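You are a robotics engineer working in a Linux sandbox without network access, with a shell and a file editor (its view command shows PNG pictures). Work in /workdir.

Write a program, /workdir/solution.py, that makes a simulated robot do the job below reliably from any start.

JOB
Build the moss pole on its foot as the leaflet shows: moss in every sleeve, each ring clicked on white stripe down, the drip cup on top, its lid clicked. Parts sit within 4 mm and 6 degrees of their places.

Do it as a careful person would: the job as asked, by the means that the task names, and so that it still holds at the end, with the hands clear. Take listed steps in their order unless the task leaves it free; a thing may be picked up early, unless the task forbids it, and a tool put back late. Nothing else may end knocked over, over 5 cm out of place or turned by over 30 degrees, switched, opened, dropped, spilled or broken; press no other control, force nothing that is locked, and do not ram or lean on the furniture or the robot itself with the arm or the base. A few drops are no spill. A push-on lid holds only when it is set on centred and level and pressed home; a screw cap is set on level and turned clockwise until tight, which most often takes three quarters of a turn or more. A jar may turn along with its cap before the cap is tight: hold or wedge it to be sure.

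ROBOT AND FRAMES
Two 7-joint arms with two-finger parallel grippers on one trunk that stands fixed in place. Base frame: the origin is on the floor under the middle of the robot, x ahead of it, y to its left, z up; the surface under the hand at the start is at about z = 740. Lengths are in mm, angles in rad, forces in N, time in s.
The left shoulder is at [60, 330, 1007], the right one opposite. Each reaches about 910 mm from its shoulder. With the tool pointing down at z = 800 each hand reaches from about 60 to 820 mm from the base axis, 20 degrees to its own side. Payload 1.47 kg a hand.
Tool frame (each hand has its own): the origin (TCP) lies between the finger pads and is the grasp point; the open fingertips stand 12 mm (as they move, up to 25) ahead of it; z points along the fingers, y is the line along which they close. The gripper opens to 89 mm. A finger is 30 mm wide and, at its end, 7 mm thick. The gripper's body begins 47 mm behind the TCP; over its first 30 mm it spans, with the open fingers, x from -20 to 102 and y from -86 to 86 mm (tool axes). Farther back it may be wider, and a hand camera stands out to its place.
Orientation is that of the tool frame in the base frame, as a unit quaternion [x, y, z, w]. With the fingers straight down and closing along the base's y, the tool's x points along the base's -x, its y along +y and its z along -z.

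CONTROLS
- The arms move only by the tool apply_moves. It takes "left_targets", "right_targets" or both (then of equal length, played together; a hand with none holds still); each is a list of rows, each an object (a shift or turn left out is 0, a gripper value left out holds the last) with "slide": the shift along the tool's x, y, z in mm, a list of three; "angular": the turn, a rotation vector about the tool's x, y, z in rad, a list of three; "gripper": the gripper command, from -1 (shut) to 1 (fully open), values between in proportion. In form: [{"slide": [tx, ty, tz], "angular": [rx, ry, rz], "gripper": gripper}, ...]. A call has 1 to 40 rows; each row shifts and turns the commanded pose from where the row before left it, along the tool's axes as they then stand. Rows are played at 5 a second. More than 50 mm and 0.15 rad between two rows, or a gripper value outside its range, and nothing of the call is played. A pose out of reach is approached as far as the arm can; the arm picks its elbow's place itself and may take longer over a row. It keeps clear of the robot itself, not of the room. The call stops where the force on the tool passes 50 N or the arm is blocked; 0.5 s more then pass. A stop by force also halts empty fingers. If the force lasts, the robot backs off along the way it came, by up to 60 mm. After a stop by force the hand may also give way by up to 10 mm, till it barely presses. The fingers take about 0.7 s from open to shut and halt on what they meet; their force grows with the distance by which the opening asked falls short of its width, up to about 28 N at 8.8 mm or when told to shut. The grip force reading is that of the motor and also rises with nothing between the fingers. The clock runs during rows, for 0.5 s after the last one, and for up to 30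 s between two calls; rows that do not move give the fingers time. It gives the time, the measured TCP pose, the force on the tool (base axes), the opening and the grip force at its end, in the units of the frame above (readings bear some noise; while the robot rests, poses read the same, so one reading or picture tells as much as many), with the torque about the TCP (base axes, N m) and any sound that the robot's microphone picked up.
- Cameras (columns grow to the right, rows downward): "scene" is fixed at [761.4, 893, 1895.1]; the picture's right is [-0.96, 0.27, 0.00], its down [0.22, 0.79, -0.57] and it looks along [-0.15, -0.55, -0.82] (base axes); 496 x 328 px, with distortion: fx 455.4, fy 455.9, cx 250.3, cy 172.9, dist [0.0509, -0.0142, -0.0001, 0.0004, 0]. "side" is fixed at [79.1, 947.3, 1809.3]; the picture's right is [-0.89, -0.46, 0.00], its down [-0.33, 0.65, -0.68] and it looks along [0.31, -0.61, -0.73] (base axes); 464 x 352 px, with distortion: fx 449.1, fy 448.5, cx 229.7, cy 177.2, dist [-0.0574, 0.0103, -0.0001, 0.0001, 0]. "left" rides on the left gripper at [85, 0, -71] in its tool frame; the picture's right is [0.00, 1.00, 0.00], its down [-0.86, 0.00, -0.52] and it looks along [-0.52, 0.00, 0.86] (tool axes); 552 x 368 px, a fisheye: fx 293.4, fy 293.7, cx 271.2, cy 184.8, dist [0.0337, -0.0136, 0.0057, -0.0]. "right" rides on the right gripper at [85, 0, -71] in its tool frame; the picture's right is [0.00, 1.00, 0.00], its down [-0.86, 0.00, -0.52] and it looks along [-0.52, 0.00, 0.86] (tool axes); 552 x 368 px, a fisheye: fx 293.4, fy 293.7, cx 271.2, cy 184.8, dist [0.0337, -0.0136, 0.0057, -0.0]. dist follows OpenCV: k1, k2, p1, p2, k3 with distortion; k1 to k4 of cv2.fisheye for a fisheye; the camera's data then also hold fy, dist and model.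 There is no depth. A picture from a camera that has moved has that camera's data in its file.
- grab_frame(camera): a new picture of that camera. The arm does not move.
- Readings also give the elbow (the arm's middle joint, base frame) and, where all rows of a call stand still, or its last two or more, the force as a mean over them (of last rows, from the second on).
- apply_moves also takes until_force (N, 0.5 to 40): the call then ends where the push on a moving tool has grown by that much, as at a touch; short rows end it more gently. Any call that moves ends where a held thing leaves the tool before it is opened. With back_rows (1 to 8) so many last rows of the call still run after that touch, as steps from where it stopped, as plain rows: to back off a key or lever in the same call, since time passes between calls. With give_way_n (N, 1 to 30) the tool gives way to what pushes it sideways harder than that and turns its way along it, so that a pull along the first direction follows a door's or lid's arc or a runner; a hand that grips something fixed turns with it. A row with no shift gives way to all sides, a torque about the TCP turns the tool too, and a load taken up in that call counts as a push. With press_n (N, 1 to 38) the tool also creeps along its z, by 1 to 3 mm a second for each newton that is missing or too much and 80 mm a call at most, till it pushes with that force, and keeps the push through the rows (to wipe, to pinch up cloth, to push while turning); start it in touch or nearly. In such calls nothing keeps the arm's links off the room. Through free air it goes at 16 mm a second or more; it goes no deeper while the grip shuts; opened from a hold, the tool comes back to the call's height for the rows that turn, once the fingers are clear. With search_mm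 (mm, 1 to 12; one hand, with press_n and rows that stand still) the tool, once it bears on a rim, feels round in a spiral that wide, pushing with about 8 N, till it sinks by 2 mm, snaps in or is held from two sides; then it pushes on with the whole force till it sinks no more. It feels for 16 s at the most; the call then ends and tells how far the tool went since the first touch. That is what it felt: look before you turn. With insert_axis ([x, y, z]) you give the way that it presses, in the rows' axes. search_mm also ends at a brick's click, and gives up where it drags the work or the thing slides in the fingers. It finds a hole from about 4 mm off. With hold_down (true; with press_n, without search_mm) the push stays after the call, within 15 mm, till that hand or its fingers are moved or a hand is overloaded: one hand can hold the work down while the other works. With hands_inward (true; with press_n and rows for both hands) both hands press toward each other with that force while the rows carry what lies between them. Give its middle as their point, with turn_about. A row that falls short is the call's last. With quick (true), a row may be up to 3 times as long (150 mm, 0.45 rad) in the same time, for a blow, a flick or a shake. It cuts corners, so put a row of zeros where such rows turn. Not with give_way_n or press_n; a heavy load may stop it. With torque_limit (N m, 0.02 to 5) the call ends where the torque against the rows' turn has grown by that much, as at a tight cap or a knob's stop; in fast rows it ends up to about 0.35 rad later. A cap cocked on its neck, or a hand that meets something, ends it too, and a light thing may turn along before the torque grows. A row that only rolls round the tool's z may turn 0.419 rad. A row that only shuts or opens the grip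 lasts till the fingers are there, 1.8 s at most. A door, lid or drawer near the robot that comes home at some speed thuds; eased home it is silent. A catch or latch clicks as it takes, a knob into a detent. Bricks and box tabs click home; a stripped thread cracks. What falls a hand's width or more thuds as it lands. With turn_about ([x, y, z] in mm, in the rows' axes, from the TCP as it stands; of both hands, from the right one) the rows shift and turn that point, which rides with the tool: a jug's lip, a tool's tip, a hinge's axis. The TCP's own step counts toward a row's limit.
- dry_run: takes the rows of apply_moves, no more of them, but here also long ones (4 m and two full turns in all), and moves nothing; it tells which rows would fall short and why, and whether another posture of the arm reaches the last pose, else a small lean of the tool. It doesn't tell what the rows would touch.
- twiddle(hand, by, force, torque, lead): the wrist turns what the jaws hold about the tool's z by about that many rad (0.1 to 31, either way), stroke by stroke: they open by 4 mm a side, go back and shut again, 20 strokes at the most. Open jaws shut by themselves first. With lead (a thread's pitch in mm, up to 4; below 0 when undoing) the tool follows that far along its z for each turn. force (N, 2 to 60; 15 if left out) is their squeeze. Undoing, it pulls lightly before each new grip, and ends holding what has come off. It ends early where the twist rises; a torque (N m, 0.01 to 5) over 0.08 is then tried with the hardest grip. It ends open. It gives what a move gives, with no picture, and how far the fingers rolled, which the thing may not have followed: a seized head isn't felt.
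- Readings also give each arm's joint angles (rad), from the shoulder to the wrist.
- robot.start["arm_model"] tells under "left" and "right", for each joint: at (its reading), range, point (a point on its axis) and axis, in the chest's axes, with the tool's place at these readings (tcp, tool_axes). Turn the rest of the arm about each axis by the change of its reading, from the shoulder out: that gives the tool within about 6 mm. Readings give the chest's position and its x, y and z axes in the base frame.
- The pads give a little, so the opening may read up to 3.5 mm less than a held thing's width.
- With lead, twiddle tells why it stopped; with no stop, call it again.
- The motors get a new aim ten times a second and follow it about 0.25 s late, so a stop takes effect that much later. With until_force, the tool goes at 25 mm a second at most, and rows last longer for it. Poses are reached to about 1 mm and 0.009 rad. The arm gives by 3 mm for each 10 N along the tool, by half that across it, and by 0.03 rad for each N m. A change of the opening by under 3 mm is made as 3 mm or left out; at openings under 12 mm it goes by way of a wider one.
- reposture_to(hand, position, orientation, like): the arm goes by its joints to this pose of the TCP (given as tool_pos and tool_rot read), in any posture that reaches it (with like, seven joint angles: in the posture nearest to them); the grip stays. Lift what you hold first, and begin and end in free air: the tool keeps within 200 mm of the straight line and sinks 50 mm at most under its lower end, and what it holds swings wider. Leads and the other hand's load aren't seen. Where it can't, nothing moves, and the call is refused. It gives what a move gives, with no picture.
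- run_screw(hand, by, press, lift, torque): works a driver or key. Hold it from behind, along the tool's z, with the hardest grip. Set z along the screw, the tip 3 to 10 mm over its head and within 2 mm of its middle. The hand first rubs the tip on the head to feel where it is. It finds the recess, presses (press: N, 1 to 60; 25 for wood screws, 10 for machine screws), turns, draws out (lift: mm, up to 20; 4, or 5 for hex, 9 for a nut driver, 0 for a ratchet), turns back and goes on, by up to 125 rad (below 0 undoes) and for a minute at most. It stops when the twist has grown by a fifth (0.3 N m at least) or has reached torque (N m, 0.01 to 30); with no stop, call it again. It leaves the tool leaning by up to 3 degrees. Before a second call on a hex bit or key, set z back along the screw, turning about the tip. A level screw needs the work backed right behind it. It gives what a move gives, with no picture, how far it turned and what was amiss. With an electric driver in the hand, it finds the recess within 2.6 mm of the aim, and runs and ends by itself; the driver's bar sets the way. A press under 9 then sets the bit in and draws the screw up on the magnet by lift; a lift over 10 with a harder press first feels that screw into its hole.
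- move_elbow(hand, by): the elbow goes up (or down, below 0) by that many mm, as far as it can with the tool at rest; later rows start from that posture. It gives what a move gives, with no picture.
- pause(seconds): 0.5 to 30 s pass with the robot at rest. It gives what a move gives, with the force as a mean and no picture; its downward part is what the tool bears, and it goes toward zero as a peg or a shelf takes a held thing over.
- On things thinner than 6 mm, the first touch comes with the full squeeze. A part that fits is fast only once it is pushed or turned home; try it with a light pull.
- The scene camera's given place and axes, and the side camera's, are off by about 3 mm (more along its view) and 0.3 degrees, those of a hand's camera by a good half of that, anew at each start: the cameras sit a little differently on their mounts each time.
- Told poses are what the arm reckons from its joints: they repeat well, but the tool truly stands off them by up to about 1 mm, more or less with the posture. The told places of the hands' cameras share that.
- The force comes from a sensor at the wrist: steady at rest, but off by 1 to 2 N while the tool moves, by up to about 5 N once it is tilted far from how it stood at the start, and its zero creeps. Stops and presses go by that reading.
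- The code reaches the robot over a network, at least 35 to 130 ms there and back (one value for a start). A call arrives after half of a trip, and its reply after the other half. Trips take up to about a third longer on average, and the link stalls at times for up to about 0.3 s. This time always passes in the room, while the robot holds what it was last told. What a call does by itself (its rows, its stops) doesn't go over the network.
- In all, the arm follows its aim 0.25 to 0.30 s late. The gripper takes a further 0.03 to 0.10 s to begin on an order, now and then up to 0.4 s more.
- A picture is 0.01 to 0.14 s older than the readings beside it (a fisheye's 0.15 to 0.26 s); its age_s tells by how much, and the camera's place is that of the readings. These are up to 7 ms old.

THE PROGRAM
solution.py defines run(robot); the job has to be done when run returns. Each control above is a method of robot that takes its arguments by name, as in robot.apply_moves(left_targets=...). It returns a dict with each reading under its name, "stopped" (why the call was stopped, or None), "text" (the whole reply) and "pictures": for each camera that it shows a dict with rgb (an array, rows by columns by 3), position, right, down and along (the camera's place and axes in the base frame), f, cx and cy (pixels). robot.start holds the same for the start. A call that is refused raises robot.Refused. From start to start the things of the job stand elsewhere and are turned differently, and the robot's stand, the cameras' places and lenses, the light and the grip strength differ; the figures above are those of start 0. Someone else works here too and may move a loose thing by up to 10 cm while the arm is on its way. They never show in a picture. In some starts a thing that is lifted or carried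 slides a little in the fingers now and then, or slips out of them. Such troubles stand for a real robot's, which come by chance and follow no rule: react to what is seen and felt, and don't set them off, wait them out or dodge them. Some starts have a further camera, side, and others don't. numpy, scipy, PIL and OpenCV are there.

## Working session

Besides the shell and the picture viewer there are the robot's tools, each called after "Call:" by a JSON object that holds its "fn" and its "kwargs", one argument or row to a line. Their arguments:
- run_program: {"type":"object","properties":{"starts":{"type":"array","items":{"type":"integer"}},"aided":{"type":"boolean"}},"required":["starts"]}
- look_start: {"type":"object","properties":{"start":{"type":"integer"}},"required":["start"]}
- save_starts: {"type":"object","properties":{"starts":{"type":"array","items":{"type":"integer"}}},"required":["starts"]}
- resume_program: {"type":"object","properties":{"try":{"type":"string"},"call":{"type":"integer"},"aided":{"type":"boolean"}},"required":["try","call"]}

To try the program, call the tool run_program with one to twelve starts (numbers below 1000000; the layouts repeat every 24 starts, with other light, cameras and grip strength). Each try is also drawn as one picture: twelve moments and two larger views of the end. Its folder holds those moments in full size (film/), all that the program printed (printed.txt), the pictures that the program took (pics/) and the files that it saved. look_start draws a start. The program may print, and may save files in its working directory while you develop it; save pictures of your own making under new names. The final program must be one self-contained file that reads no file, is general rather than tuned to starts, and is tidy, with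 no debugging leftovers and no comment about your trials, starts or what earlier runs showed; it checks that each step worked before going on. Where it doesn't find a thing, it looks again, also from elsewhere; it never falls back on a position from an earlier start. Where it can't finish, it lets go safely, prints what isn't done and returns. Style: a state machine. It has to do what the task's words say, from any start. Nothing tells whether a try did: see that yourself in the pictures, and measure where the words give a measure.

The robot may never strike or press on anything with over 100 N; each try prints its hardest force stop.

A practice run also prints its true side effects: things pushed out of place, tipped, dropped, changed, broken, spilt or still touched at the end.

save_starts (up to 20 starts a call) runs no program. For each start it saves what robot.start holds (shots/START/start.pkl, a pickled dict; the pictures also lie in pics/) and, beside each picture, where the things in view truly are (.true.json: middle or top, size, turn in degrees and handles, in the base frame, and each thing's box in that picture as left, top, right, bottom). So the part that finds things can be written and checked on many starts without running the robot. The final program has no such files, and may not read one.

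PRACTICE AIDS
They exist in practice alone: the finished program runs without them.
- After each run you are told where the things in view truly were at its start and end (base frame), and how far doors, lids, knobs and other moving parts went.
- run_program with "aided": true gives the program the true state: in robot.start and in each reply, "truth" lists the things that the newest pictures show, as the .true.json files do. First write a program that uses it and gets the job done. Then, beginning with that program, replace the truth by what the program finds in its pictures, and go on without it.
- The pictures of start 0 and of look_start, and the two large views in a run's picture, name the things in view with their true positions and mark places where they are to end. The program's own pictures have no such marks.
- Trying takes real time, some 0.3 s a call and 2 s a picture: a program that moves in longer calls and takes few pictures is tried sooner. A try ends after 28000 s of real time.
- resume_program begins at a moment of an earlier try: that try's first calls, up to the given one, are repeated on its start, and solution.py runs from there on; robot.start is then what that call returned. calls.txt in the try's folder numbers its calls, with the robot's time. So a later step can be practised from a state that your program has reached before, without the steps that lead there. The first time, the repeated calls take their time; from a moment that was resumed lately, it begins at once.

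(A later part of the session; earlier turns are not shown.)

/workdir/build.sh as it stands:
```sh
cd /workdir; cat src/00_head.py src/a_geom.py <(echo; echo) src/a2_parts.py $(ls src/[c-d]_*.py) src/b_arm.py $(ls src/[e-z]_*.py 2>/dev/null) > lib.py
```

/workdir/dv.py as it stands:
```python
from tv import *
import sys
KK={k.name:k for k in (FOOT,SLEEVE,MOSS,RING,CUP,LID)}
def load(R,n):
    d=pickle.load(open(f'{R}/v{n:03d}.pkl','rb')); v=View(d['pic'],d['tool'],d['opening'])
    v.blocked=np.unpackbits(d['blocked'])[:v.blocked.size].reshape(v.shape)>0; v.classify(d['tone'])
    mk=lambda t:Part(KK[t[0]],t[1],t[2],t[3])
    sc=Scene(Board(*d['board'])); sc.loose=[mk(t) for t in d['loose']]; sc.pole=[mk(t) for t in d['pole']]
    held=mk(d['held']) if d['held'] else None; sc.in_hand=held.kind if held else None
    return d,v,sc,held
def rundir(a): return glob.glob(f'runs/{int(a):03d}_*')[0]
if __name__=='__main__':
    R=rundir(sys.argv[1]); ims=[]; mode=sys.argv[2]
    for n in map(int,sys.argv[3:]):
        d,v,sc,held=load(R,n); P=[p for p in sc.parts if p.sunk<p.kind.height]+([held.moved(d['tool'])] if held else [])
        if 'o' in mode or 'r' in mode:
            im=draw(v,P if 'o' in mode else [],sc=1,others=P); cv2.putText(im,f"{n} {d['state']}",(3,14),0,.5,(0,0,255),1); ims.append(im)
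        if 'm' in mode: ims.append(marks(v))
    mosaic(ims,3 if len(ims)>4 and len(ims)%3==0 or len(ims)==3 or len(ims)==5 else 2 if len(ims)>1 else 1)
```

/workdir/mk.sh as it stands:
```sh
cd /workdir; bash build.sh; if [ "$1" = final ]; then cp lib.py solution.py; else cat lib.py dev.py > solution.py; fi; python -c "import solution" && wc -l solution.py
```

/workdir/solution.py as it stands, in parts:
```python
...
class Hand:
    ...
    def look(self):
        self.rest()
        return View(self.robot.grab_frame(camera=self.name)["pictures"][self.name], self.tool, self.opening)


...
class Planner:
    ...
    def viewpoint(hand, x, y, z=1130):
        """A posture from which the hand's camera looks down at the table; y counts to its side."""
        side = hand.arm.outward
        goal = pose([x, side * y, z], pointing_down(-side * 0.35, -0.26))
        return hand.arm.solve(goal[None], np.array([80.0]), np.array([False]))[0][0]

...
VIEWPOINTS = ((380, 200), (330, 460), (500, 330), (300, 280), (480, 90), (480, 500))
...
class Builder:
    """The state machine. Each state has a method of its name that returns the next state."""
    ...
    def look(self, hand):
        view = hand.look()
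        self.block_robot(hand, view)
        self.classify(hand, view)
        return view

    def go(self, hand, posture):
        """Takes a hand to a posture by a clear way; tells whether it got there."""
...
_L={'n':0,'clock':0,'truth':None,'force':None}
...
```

View /workdir/runs/008_start1/film.png

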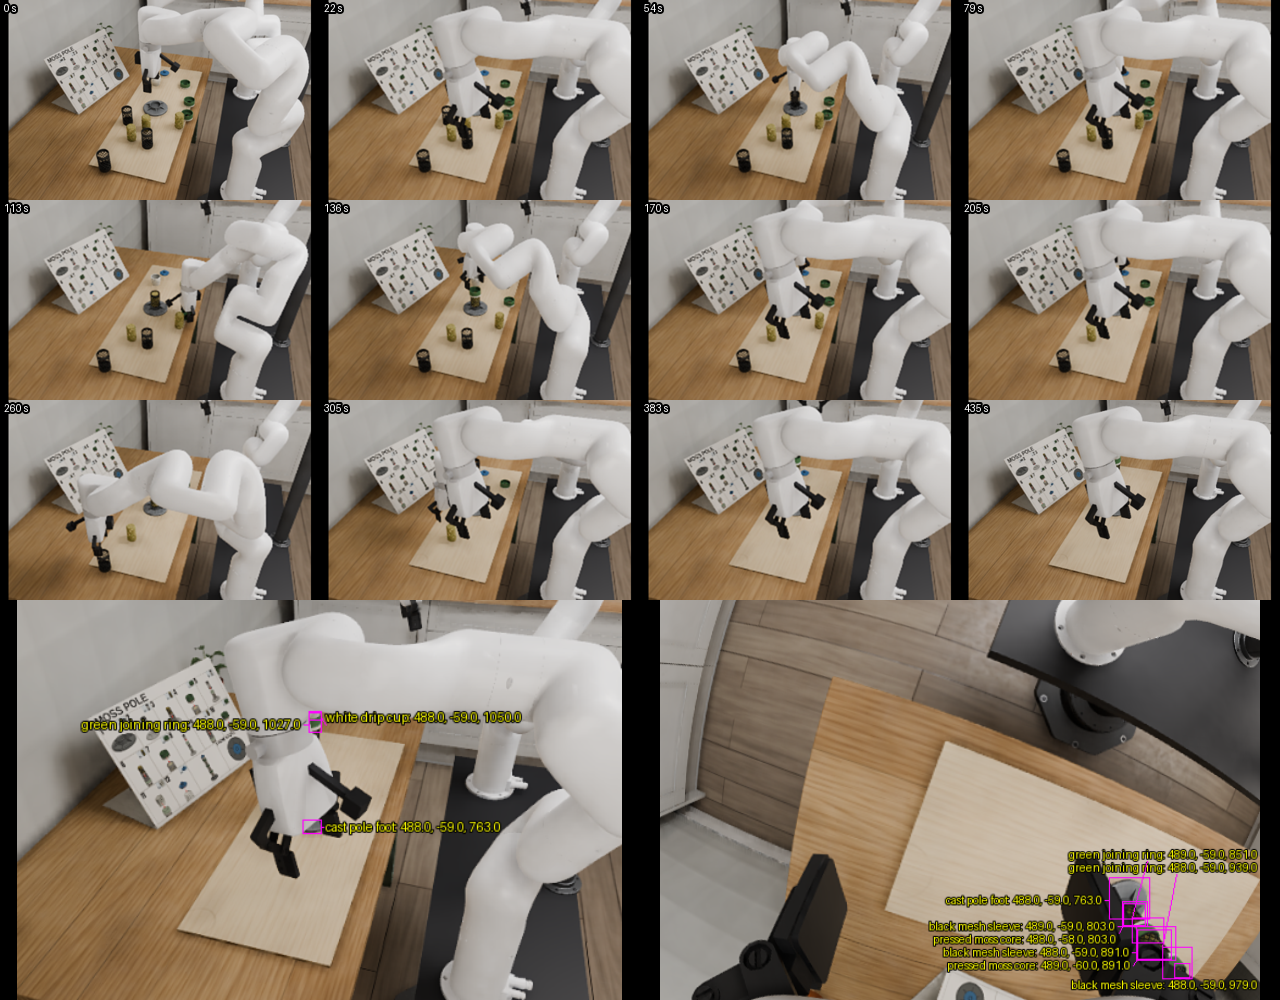

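```bash
cd /workdir && sed -i "s|def rundir(a): .*|def rundir(a):\n    a=str(a).split(':'); return glob.glob(f'runs/{int(a[0]):03d}_start'+(a[1] if len(a)>1 else '*'))[0]|" dv.py && python dv.py 8:14 rm 1 2 3; cat runs/008_start14/printed.txt | cut -c1-200; sed -n 60,85p runs/008_start1/calls.txt | cut -c1-250
```

```text
Step 1: no sleeve is to be seen.
 112.1 v11 survey->GIVE_UP cpu59.4 board[376.0, -60.0] moss[506.5, 152.3, 788.5]/0 moss[278.0, 314.7, 788.5]/0 moss[224.0, 119.0, 788.5]/0 ring[491.8, -234.9, 763.5]/0 ring[211.3, -388.6, 760.7]/14 ri
Not done, because no sleeve is to be seen. Still to go on the pole: sleeve, moss, ring, sleeve, moss, ring, sleeve, moss, ring, cup, lid.
 131.8 v11 give_up->None cpu0.0 
60 114.5 s pause
61 114.7 s grab_frame
62 116.5 s apply_moves
63 118.2 s apply_moves
64 119.8 s reposture_to
65 121.7 s reposture_to
66 122.8 s pause
67 122.9 s grab_frame
68 124.5 s apply_moves
69 125.6 s pause
70 128.7 s apply_moves
71 131.9 s apply_moves
72 133.0 s apply_moves
73 134.0 s apply_moves
74 135.1 s apply_moves
75 135.9 s apply_moves
76 137.2 s apply_moves
77 142.5 s apply_moves
78 144.0 s apply_moves
79 145.0 s apply_moves
80 146.3 s apply_moves
81 147.4 s pause
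82 147.5 s grab_frame
83 153.1 s reposture_to
84 155.6 s reposture_to
85 156.8 s pause
```

View /workdir/v/a.png

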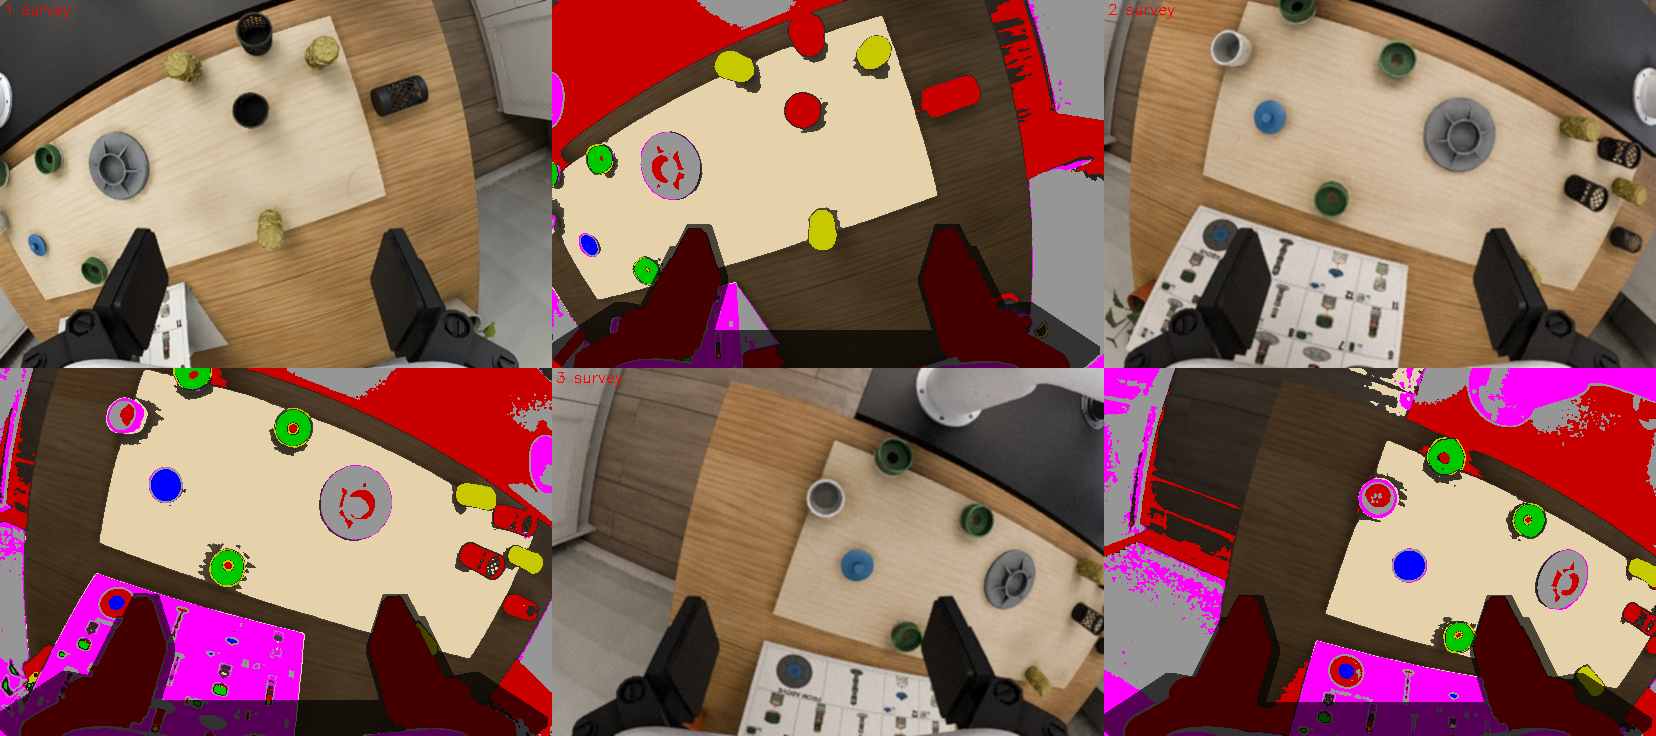

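```bash
cd /workdir && bash mk.sh && cat >> solution.py <<'E'
def run(robot):
    b=Builder(robot); _L['state']='survey'
    _pk.dump({k:v for k,v in robot.start.items()},open('start.pkl','wb'))
    for x,y in VIEWPOINTS[:2]:
        for hand in sorted(b.hands, key=lambda h: h.arm.outward * h.tool[1, 3]):
            if b.go(hand, b.planner.viewpoint(hand, x, y, 1130)): b.look(hand)
            else: print('no way',hand.name,x,y)
E
```

```text
1670 solution.py
```

Call:
{"fn": "run_program", "kwargs": {
  "starts": [0,2,3,4,5,6,7,8,9,10,11,12],
  "aided": true
}}

```text
start 0: the program ran to its end; ended at 22 s after 12 calls; force stops 0; side effects: none; picture: runs/009_start0/film.png
truly, at the start (base frame, mm): cast pole foot middle [454.0, 46.0, 763.0], turned -83.0 degrees; black mesh sleeve middle [576.0, 272.0, 791.0], turned -104.0 degrees; pressed moss core middle [486.0, 163.0, 788.0], turned 149.0 degrees; black mesh sleeve middle [601.0, 65.0, 791.0], turned -141.0 degrees; pressed moss core middle [522.0, 510.0, 760.0], turned 177.0 degrees; black mesh sleeve middle [535.0, 381.0, 791.0], turned -143.0 degrees; pressed moss core middle [661.0, 293.0, 788.0], turned 165.0 degrees; white drip cup middle [677.0, -11.0, 774.0], turned 5.0 degrees; green joining ring middle [591.0, -35.0, 763.0], turned 168.0 degrees; green joining ring middle [412.0, -212.0, 763.0], turned 144.0 degrees; green joining ring middle [415.0, -310.0, 763.0], turned 26.0 degrees; blue drip lid middle [627.0, -214.0, 762.0], turned 29.0 degrees; moss pole kit board middle [530.0, 42.0, 744.0], turned -90.0 degrees
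truly, at the end (base frame, mm): cast pole foot middle [454.0, 46.0, 763.0], turned -83.0 degrees; black mesh sleeve middle [576.0, 272.0, 791.0], turned -104.0 degrees; pressed moss core middle [486.0, 163.0, 788.0], turned 149.0 degrees; black mesh sleeve middle [601.0, 65.0, 791.0], turned -141.0 degrees; pressed moss core middle [522.0, 510.0, 760.0], turned 177.0 degrees; black mesh sleeve middle [535.0, 381.0, 791.0], turned -143.0 degrees; pressed moss core middle [661.0, 293.0, 788.0], turned 165.0 degrees; white drip cup middle [677.0, -11.0, 774.0], turned 5.0 degrees; green joining ring middle [591.0, -35.0, 763.0], turned 168.0 degrees; green joining ring middle [412.0, -212.0, 763.0], turned 144.0 degrees; green joining ring middle [415.0, -310.0, 763.0], turned 26.0 degrees; blue drip lid middle [627.0, -214.0, 762.0], turned 29.0 degrees

start 2: the program ran to its end; ended at 28 s after 12 calls; force stops 0; side effects: none; picture: runs/009_start2/film.png
truly, at the start (base frame, mm): cast pole foot middle [556.0, -120.0, 763.0], turned 177.0 degrees; black mesh sleeve middle [523.0, 42.0, 791.0], turned -169.0 degrees; pressed moss core middle [515.0, 315.0, 788.0], turned 144.0 degrees; black mesh sleeve middle [613.0, 102.0, 791.0], turned 1.0 degrees; pressed moss core middle [419.0, 185.0, 788.0], turned -123.0 degrees; black mesh sleeve middle [590.0, 278.0, 791.0], turned 36.0 degrees; pressed moss core middle [613.0, 30.0, 788.0], turned -57.0 degrees; white drip cup middle [648.0, -234.0, 774.0], turned -57.0 degrees; green joining ring middle [407.0, 44.0, 763.0], turned -77.0 degrees; green joining ring middle [388.0, -418.0, 763.0], turned 27.0 degrees; green joining ring middle [414.0, -321.0, 763.0], turned 17.0 degrees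; blue drip lid middle [520.0, -473.0, 762.0], turned 53.0 degrees; moss pole kit board middle [538.0, -91.0, 744.0], turned -89.0 degrees
truly, at the end (base frame, mm): cast pole foot middle [556.0, -120.0, 763.0], turned 177.0 degrees; black mesh sleeve middle [523.0, 42.0, 791.0], turned -169.0 degrees; pressed moss core middle [515.0, 315.0, 788.0], turned 144.0 degrees; black mesh sleeve middle [613.0, 102.0, 791.0], turned 1.0 degrees; pressed moss core middle [419.0, 185.0, 788.0], turned -123.0 degrees; black mesh sleeve middle [590.0, 278.0, 791.0], turned 36.0 degrees; pressed moss core middle [613.0, 30.0, 788.0], turned -57.0 degrees; white drip cup middle [648.0, -234.0, 774.0], turned -57.0 degrees; green joining ring middle [407.0, 44.0, 763.0], turned -77.0 degrees; green joining ring middle [388.0, -418.0, 763.0], turned 27.0 degrees; green joining ring middle [414.0, -321.0, 763.0], turned 17.0 degrees; blue drip lid middle [520.0, -473.0, 762.0], turned 53.0 degrees

start 3: the program ran to its end; ended at 28 s after 12 calls; force stops 0; side effects: none; picture: runs/009_start3/film.png
truly, at the start (base frame, mm): cast pole foot middle [345.0, -124.0, 763.0], turned -92.0 degrees; black mesh sleeve middle [578.0, 56.0, 791.0], turned -76.0 degrees; pressed moss core middle [296.0, 12.0, 788.0], turned 70.0 degrees; black mesh sleeve middle [546.0, -205.0, 791.0], turned -74.0 degrees; pressed moss core middle [310.0, 78.0, 788.0], turned -15.0 degrees; black mesh sleeve middle [397.0, 178.0, 791.0], turned -122.0 degrees; pressed moss core middle [410.0, 56.0, 788.0], turned 82.0 degrees; white drip cup middle [255.0, -447.0, 770.0], turned -167.0 degrees; green joining ring middle [284.0, -326.0, 763.0], turned -1.0 degrees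; green joining ring middle [401.0, -381.0, 763.0], turned 70.0 degrees; green joining ring middle [374.0, -541.0, 763.0], turned 82.0 degrees; blue drip lid middle [499.0, -466.0, 762.0], turned -84.0 degrees; moss pole kit board middle [430.0, -160.0, 744.0], turned -90.0 degrees; moss pole leaflet middle [775.0, -309.0, 873.0], turned -101.0 degrees
truly, at the end (base frame, mm): cast pole foot middle [345.0, -124.0, 763.0], turned -92.0 degrees; black mesh sleeve middle [578.0, 56.0, 791.0], turned -76.0 degrees; pressed moss core middle [296.0, 12.0, 788.0], turned 70.0 degrees; black mesh sleeve middle [546.0, -205.0, 791.0], turned -74.0 degrees; pressed moss core middle [310.0, 78.0, 788.0], turned -15.0 degrees; black mesh sleeve middle [397.0, 178.0, 791.0], turned -122.0 degrees; pressed moss core middle [410.0, 56.0, 788.0], turned 82.0 degrees; white drip cup middle [255.0, -447.0, 770.0], turned -167.0 degrees; green joining ring middle [284.0, -326.0, 763.0], turned -1.0 degrees; green joining ring middle [401.0, -381.0, 763.0], turned 70.0 degrees; green joining ring middle [374.0, -541.0, 763.0], turned 82.0 degrees; blue drip lid middle [499.0, -466.0, 762.0], turned -84.0 degrees

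start 4: the program ran to its end; ended at 23 s after 12 calls; force stops 0; side effects: none; picture: runs/009_start4/film.png
truly, at the start (base frame, mm): cast pole foot middle [492.0, -76.0, 763.0], turned -88.0 degrees; black mesh sleeve middle [328.0, 0.0, 791.0], turned -176.0 degrees; pressed moss core middle [499.0, 166.0, 788.0], turned -144.0 degrees; black mesh sleeve middle [478.0, 337.0, 791.0], turned -90.0 degrees; pressed moss core middle [453.0, 100.0, 788.0], turned -168.0 degrees; black mesh sleeve middle [436.0, 242.0, 791.0], turned 161.0 degrees; pressed moss core middle [381.0, 391.0, 760.0], turned 2.0 degrees; white drip cup middle [405.0, -316.0, 774.0], turned -23.0 degrees; green joining ring middle [620.0, -280.0, 763.0], turned -112.0 degrees; green joining ring middle [369.0, -103.0, 763.0], turned 71.0 degrees; green joining ring middle [353.0, -401.0, 763.0], turned 177.0 degrees; blue drip lid middle [462.0, -472.0, 762.0], turned 167.0 degrees; moss pole kit board middle [485.0, -75.0, 744.0], turned -88.0 degrees; moss pole leaflet middle [827.0, -157.0, 873.0], turned -107.0 degrees
truly, at the end (base frame, mm): cast pole foot middle [492.0, -76.0, 763.0], turned -88.0 degrees; black mesh sleeve middle [328.0, 0.0, 791.0], turned -176.0 degrees; pressed moss core middle [499.0, 166.0, 788.0], turned -144.0 degrees; black mesh sleeve middle [478.0, 337.0, 791.0], turned -90.0 degrees; pressed moss core middle [453.0, 100.0, 788.0], turned -168.0 degrees; black mesh sleeve middle [436.0, 242.0, 791.0], turned 161.0 degrees; pressed moss core middle [381.0, 391.0, 760.0], turned 2.0 degrees; white drip cup middle [405.0, -316.0, 774.0], turned -23.0 degrees; green joining ring middle [620.0, -280.0, 763.0], turned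 -112.0 degrees; green joining ring middle [369.0, -103.0, 763.0], turned 71.0 degrees; green joining ring middle [353.0, -401.0, 763.0], turned 177.0 degrees; blue drip lid middle [462.0, -472.0, 762.0], turned 167.0 degrees

start 5: the program ran to its end; ended at 28 s after 12 calls; force stops 0; side effects: none; picture: runs/009_start5/film.png
truly, at the start (base frame, mm): cast pole foot middle [498.0, -172.0, 763.0], turned 101.0 degrees; black mesh sleeve middle [429.0, -55.0, 791.0], turned 180.0 degrees; pressed moss core middle [640.0, 247.0, 788.0], turned 63.0 degrees; black mesh sleeve middle [656.0, -14.0, 791.0], turned -52.0 degrees; pressed moss core middle [567.0, 92.0, 788.0], turned 63.0 degrees; black mesh sleeve middle [520.0, 193.0, 791.0], turned 119.0 degrees; pressed moss core middle [404.0, 169.0, 788.0], turned -2.0 degrees; white drip cup middle [629.0, -258.0, 774.0], turned -130.0 degrees; green joining ring middle [363.0, -167.0, 763.0], turned -64.0 degrees; green joining ring middle [574.0, -348.0, 763.0], turned -107.0 degrees; green joining ring middle [397.0, -539.0, 763.0], turned 122.0 degrees; blue drip lid middle [571.0, -515.0, 762.0], turned -57.0 degrees; moss pole kit board middle [527.0, -135.0, 744.0], turned -87.0 degrees
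truly, at the end (base frame, mm): cast pole foot middle [498.0, -172.0, 763.0], turned 101.0 degrees; black mesh sleeve middle [429.0, -55.0, 791.0], turned 180.0 degrees; pressed moss core middle [640.0, 247.0, 788.0], turned 63.0 degrees; black mesh sleeve middle [656.0, -14.0, 791.0], turned -52.0 degrees; pressed moss core middle [567.0, 92.0, 788.0], turned 63.0 degrees; black mesh sleeve middle [520.0, 193.0, 791.0], turned 119.0 degrees; pressed moss core middle [404.0, 169.0, 788.0], turned -2.0 degrees; white drip cup middle [629.0, -258.0, 774.0], turned -130.0 degrees; green joining ring middle [363.0, -167.0, 763.0], turned -64.0 degrees; green joining ring middle [574.0, -348.0, 763.0], turned -107.0 degrees; green joining ring middle [397.0, -539.0, 763.0], turned 122.0 degrees; blue drip lid middle [571.0, -515.0, 762.0], turned -57.0 degrees

start 6: the program ran to its end; ended at 22 s after 12 calls; force stops 0; side effects: none; picture: runs/009_start6/film.png
truly, at the start (base frame, mm): cast pole foot middle [505.0, -62.0, 763.0], turned -114.0 degrees; black mesh sleeve middle [373.0, -3.0, 791.0], turned 162.0 degrees; pressed moss core middle [387.0, 74.0, 788.0], turned -25.0 degrees; black mesh sleeve middle [628.0, -12.0, 791.0], turned 97.0 degrees; pressed moss core middle [415.0, 142.0, 788.0], turned 150.0 degrees; black mesh sleeve middle [501.0, 295.0, 791.0], turned 122.0 degrees; pressed moss core middle [363.0, 223.0, 788.0], turned -47.0 degrees; white drip cup middle [622.0, 73.0, 774.0], turned -168.0 degrees; green joining ring middle [423.0, -216.0, 763.0], turned -136.0 degrees; green joining ring middle [347.0, -75.0, 763.0], turned -3.0 degrees; green joining ring middle [329.0, -408.0, 763.0], turned 88.0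 degrees; blue drip lid middle [568.0, -340.0, 762.0], turned 17.0 degrees; moss pole kit board middle [481.0, -39.0, 744.0], turned -91.0 degrees
truly, at the end (base frame, mm): cast pole foot middle [505.0, -62.0, 763.0], turned -114.0 degrees; black mesh sleeve middle [373.0, -3.0, 791.0], turned 162.0 degrees; pressed moss core middle [387.0, 74.0, 788.0], turned -25.0 degrees; black mesh sleeve middle [628.0, -12.0, 791.0], turned 97.0 degrees; pressed moss core middle [415.0, 142.0, 788.0], turned 150.0 degrees; black mesh sleeve middle [501.0, 295.0, 791.0], turned 122.0 degrees; pressed moss core middle [363.0, 223.0, 788.0], turned -47.0 degrees; white drip cup middle [622.0, 73.0, 774.0], turned -168.0 degrees; green joining ring middle [423.0, -216.0, 763.0], turned -136.0 degrees; green joining ring middle [347.0, -75.0, 763.0], turned -3.0 degrees; green joining ring middle [329.0, -408.0, 763.0], turned 88.0 degrees; blue drip lid middle [568.0, -340.0, 762.0], turned 17.0 degrees

start 7: the program ran to its end; ended at 22 s after 12 calls; force stops 0; side effects: none; picture: runs/009_start7/film.png
truly, at the start (base frame, mm): cast pole foot middle [435.0, -53.0, 763.0], turned 2.0 degrees; black mesh sleeve middle [531.0, -162.0, 791.0], turned -48.0 degrees; pressed moss core middle [380.0, 130.0, 788.0], turned 21.0 degrees; black mesh sleeve middle [476.0, 128.0, 791.0], turned 141.0 degrees; pressed moss core middle [301.0, 161.0, 788.0], turned 10.0 degrees; black mesh sleeve middle [368.0, 308.0, 791.0], turned 152.0 degrees; pressed moss core middle [539.0, 397.0, 788.0], turned 131.0 degrees; white drip cup middle [315.0, -33.0, 774.0], turned -54.0 degrees; green joining ring middle [259.0, -256.0, 761.0], turned 2.0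 degrees; green joining ring middle [404.0, -196.0, 763.0], turned -61.0 degrees; green joining ring middle [294.0, -349.0, 763.0], turned 2.0 degrees; blue drip lid middle [440.0, -286.0, 762.0], turned -113.0 degrees; moss pole kit board middle [424.0, -6.0, 744.0], turned -89.0 degrees; moss pole leaflet middle [789.0, -129.0, 873.0], turned -70.0 degrees
truly, at the end (base frame, mm): cast pole foot middle [435.0, -53.0, 763.0], turned 2.0 degrees; black mesh sleeve middle [531.0, -162.0, 791.0], turned -48.0 degrees; pressed moss core middle [380.0, 130.0, 788.0], turned 21.0 degrees; black mesh sleeve middle [476.0, 128.0, 791.0], turned 141.0 degrees; pressed moss core middle [301.0, 161.0, 788.0], turned 10.0 degrees; black mesh sleeve middle [368.0, 308.0, 791.0], turned 152.0 degrees; pressed moss core middle [539.0, 397.0, 788.0], turned 131.0 degrees; white drip cup middle [315.0, -33.0, 774.0], turned -54.0 degrees; green joining ring middle [259.0, -256.0, 761.0], turned 2.0 degrees; green joining ring middle [404.0, -196.0, 763.0], turned -61.0 degrees; green joining ring middle [294.0, -349.0, 763.0], turned 2.0 degrees; blue drip lid middle [440.0, -286.0, 762.0], turned -113.0 degrees

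start 8: the program ran to its end; ended at 22 s after 12 calls; force stops 0; side effects: none; picture: runs/009_start8/film.png
truly, at the start (base frame, mm): cast pole foot middle [490.0, 14.0, 763.0], turned 6.0 degrees; black mesh sleeve middle [523.0, 179.0, 791.0], turned 84.0 degrees; pressed moss core middle [370.0, 250.0, 788.0], turned 110.0 degrees; black mesh sleeve middle [347.0, 405.0, 791.0], turned 25.0 degrees; pressed moss core middle [623.0, 219.0, 788.0], turned 109.0 degrees; black mesh sleeve middle [461.0, 367.0, 791.0], turned 102.0 degrees; pressed moss core middle [326.0, 137.0, 788.0], turned 134.0 degrees; white drip cup middle [630.0, -123.0, 774.0], turned 117.0 degrees; green joining ring middle [432.0, -156.0, 763.0], turned -176.0 degrees; green joining ring middle [308.0, -219.0, 761.0], turned 142.0 degrees; green joining ring middle [328.0, -74.0, 763.0], turned 110.0 degrees; blue drip lid middle [563.0, -290.0, 762.0], turned -94.0 degrees; moss pole kit board middle [480.0, -10.0, 744.0], turned -90.0 degrees; moss pole leaflet middle [850.0, -111.0, 873.0], turned -101.0 degrees
truly, at the end (base frame, mm): cast pole foot middle [490.0, 14.0, 763.0], turned 6.0 degrees; black mesh sleeve middle [523.0, 179.0, 791.0], turned 84.0 degrees; pressed moss core middle [370.0, 250.0, 788.0], turned 110.0 degrees; black mesh sleeve middle [347.0, 405.0, 791.0], turned 25.0 degrees; pressed moss core middle [623.0, 219.0, 788.0], turned 109.0 degrees; black mesh sleeve middle [461.0, 367.0, 791.0], turned 102.0 degrees; pressed moss core middle [326.0, 137.0, 788.0], turned 134.0 degrees; white drip cup middle [630.0, -123.0, 774.0], turned 117.0 degrees; green joining ring middle [432.0, -156.0, 763.0], turned -176.0 degrees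; green joining ring middle [308.0, -219.0, 761.0], turned 142.0 degrees; green joining ring middle [328.0, -74.0, 763.0], turned 110.0 degrees; blue drip lid middle [563.0, -290.0, 762.0], turned -94.0 degrees

start 9: the program ran to its end; ended at 21 s after 12 calls; force stops 0; side effects: none; picture: runs/009_start9/film.png
truly, at the start (base frame, mm): cast pole foot middle [291.0, -20.0, 763.0], turned 116.0 degrees; black mesh sleeve middle [522.0, 199.0, 791.0], turned 176.0 degrees; pressed moss core middle [503.0, 83.0, 788.0], turned -34.0 degrees; black mesh sleeve middle [494.0, -160.0, 791.0], turned 142.0 degrees; pressed moss core middle [383.0, 99.0, 788.0], turned -169.0 degrees; black mesh sleeve middle [389.0, 238.0, 791.0], turned 28.0 degrees; pressed moss core middle [431.0, 357.0, 760.0], turned 2.0 degrees; white drip cup middle [484.0, -67.0, 774.0], turned 33.0 degrees; green joining ring middle [277.0, -187.0, 763.0], turned -19.0 degrees; green joining ring middle [349.0, -313.0, 763.0], turned 172.0 degrees; green joining ring middle [277.0, -493.0, 763.0], turned 39.0 degrees; blue drip lid middle [462.0, -396.0, 762.0], turned -63.0 degrees; moss pole kit board middle [380.0, -110.0, 744.0], turned -90.0 degrees; moss pole leaflet middle [742.0, -200.0, 873.0], turned -93.0 degrees
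truly, at the end (base frame, mm): cast pole foot middle [291.0, -20.0, 763.0], turned 116.0 degrees; black mesh sleeve middle [522.0, 199.0, 791.0], turned 176.0 degrees; pressed moss core middle [503.0, 83.0, 788.0], turned -34.0 degrees; black mesh sleeve middle [494.0, -160.0, 791.0], turned 142.0 degrees; pressed moss core middle [383.0, 99.0, 788.0], turned -169.0 degrees; black mesh sleeve middle [389.0, 238.0, 791.0], turned 28.0 degrees; pressed moss core middle [431.0, 357.0, 760.0], turned 2.0 degrees; white drip cup middle [484.0, -67.0, 774.0], turned 33.0 degrees; green joining ring middle [277.0, -187.0, 763.0], turned -19.0 degrees; green joining ring middle [349.0, -313.0, 763.0], turned 172.0 degrees; green joining ring middle [277.0, -493.0, 763.0], turned 39.0 degrees; blue drip lid middle [462.0, -396.0, 762.0], turned -63.0 degrees

start 10: the program ran to its end; ended at 23 s after 12 calls; force stops 0; side effects: none; picture: runs/009_start10/film.png
truly, at the start (base frame, mm): cast pole foot middle [415.0, 40.0, 763.0], turned -90.0 degrees; black mesh sleeve middle [342.0, -71.0, 791.0], turned 65.0 degrees; pressed moss core middle [346.0, 235.0, 788.0], turned -128.0 degrees; black mesh sleeve middle [317.0, 448.0, 791.0], turned -88.0 degrees; pressed moss core middle [461.0, 204.0, 788.0], turned -154.0 degrees; black mesh sleeve middle [415.0, 372.0, 791.0], turned -57.0 degrees; pressed moss core middle [278.0, 104.0, 788.0], turned -53.0 degrees; white drip cup middle [355.0, -184.0, 774.0], turned -79.0 degrees; green joining ring middle [221.0, 13.0, 763.0], turned 20.0 degrees; green joining ring middle [511.0, -133.0, 763.0], turned -107.0 degrees; green joining ring middle [211.0, -198.0, 762.0], turned -106.0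 degrees; blue drip lid middle [398.0, -277.0, 762.0], turned -44.0 degrees; moss pole leaflet middle [680.0, -35.0, 873.0], turned -92.0 degrees; moss pole kit board middle [380.0, 40.0, 744.0], turned -90.0 degrees
truly, at the end (base frame, mm): cast pole foot middle [415.0, 40.0, 763.0], turned -90.0 degrees; black mesh sleeve middle [342.0, -71.0, 791.0], turned 65.0 degrees; pressed moss core middle [346.0, 235.0, 788.0], turned -128.0 degrees; black mesh sleeve middle [317.0, 448.0, 791.0], turned -88.0 degrees; pressed moss core middle [461.0, 204.0, 788.0], turned -154.0 degrees; black mesh sleeve middle [415.0, 372.0, 791.0], turned -57.0 degrees; pressed moss core middle [278.0, 104.0, 788.0], turned -53.0 degrees; white drip cup middle [355.0, -184.0, 774.0], turned -79.0 degrees; green joining ring middle [221.0, 13.0, 763.0], turned 20.0 degrees; green joining ring middle [511.0, -133.0, 763.0], turned -107.0 degrees; green joining ring middle [211.0, -198.0, 762.0], turned -106.0 degrees; blue drip lid middle [398.0, -277.0, 762.0], turned -44.0 degrees

start 11: the program ran to its end; ended at 27 s after 12 calls; force stops 0; side effects: none; picture: runs/009_start11/film.png
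truly, at the start (base frame, mm): cast pole foot middle [377.0, 20.0, 763.0], turned 59.0 degrees; black mesh sleeve middle [271.0, 414.0, 791.0], turned -88.0 degrees; pressed moss core middle [490.0, 322.0, 788.0], turned 103.0 degrees; black mesh sleeve middle [383.0, 444.0, 791.0], turned -107.0 degrees; pressed moss core middle [236.0, 129.0, 788.0], turned 54.0 degrees; black mesh sleeve middle [411.0, 373.0, 791.0], turned -176.0 degrees; pressed moss core middle [254.0, 263.0, 788.0], turned 115.0 degrees; white drip cup middle [233.0, -119.0, 774.0], turned -117.0 degrees; green joining ring middle [222.0, 6.0, 763.0], turned -61.0 degrees; green joining ring middle [489.0, -171.0, 763.0], turned -15.0 degrees; green joining ring middle [266.0, -374.0, 763.0], turned -2.0 degrees; blue drip lid middle [475.0, -260.0, 762.0], turned -123.0 degrees; moss pole kit board middle [386.0, 29.0, 744.0], turned -89.0 degrees; moss pole leaflet middle [751.0, -83.0, 873.0], turned -109.0 degrees
truly, at the end (base frame, mm): cast pole foot middle [377.0, 20.0, 763.0], turned 59.0 degrees; black mesh sleeve middle [271.0, 414.0, 791.0], turned -88.0 degrees; pressed moss core middle [490.0, 322.0, 788.0], turned 103.0 degrees; black mesh sleeve middle [383.0, 444.0, 791.0], turned -107.0 degrees; pressed moss core middle [236.0, 129.0, 788.0], turned 54.0 degrees; black mesh sleeve middle [411.0, 373.0, 791.0], turned -176.0 degrees; pressed moss core middle [254.0, 263.0, 788.0], turned 115.0 degrees; white drip cup middle [233.0, -119.0, 774.0], turned -117.0 degrees; green joining ring middle [222.0, 6.0, 763.0], turned -61.0 degrees; green joining ring middle [489.0, -171.0, 763.0], turned -15.0 degrees; green joining ring middle [266.0, -374.0, 763.0], turned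 -2.0 degrees; blue drip lid middle [475.0, -260.0, 762.0], turned -123.0 degrees

start 12: the program ran to its end; ended at 22 s after 12 calls; force stops 0; side effects: none; picture: runs/009_start12/film.png
truly, at the start (base frame, mm): cast pole foot middle [418.0, 39.0, 763.0], turned -89.0 degrees; black mesh sleeve middle [224.0, 57.0, 791.0], turned -69.0 degrees; pressed moss core middle [233.0, 162.0, 788.0], turned -81.0 degrees; black mesh sleeve middle [510.0, 408.0, 791.0], turned -170.0 degrees; pressed moss core middle [277.0, 313.0, 788.0], turned -169.0 degrees; black mesh sleeve middle [416.0, 380.0, 791.0], turned -55.0 degrees; pressed moss core middle [266.0, 387.0, 788.0], turned 33.0 degrees; white drip cup middle [307.0, -145.0, 774.0], turned -42.0 degrees; green joining ring middle [307.0, 153.0, 763.0], turned -78.0 degrees; green joining ring middle [513.0, -101.0, 763.0], turned 45.0 degrees; green joining ring middle [246.0, -383.0, 761.0], turned 176.0 degrees; blue drip lid middle [369.0, -375.0, 762.0], turned 1.0 degrees; moss pole kit board middle [383.0, 39.0, 744.0], turned -89.0 degrees; moss pole leaflet middle [715.0, -79.0, 873.0], turned -104.0 degrees
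truly, at the end (base frame, mm): cast pole foot middle [418.0, 39.0, 763.0], turned -89.0 degrees; black mesh sleeve middle [224.0, 57.0, 791.0], turned -69.0 degrees; pressed moss core middle [233.0, 162.0, 788.0], turned -81.0 degrees; black mesh sleeve middle [510.0, 408.0, 791.0], turned -170.0 degrees; pressed moss core middle [277.0, 313.0, 788.0], turned -169.0 degrees; black mesh sleeve middle [416.0, 380.0, 791.0], turned -55.0 degrees; pressed moss core middle [266.0, 387.0, 788.0], turned 33.0 degrees; white drip cup middle [307.0, -145.0, 774.0], turned -42.0 degrees; green joining ring middle [307.0, 153.0, 763.0], turned -78.0 degrees; green joining ring middle [513.0, -101.0, 763.0], turned 45.0 degrees; green joining ring middle [246.0, -383.0, 761.0], turned 176.0 degrees; blue drip lid middle [369.0, -375.0, 762.0], turned 1.0 degrees
```

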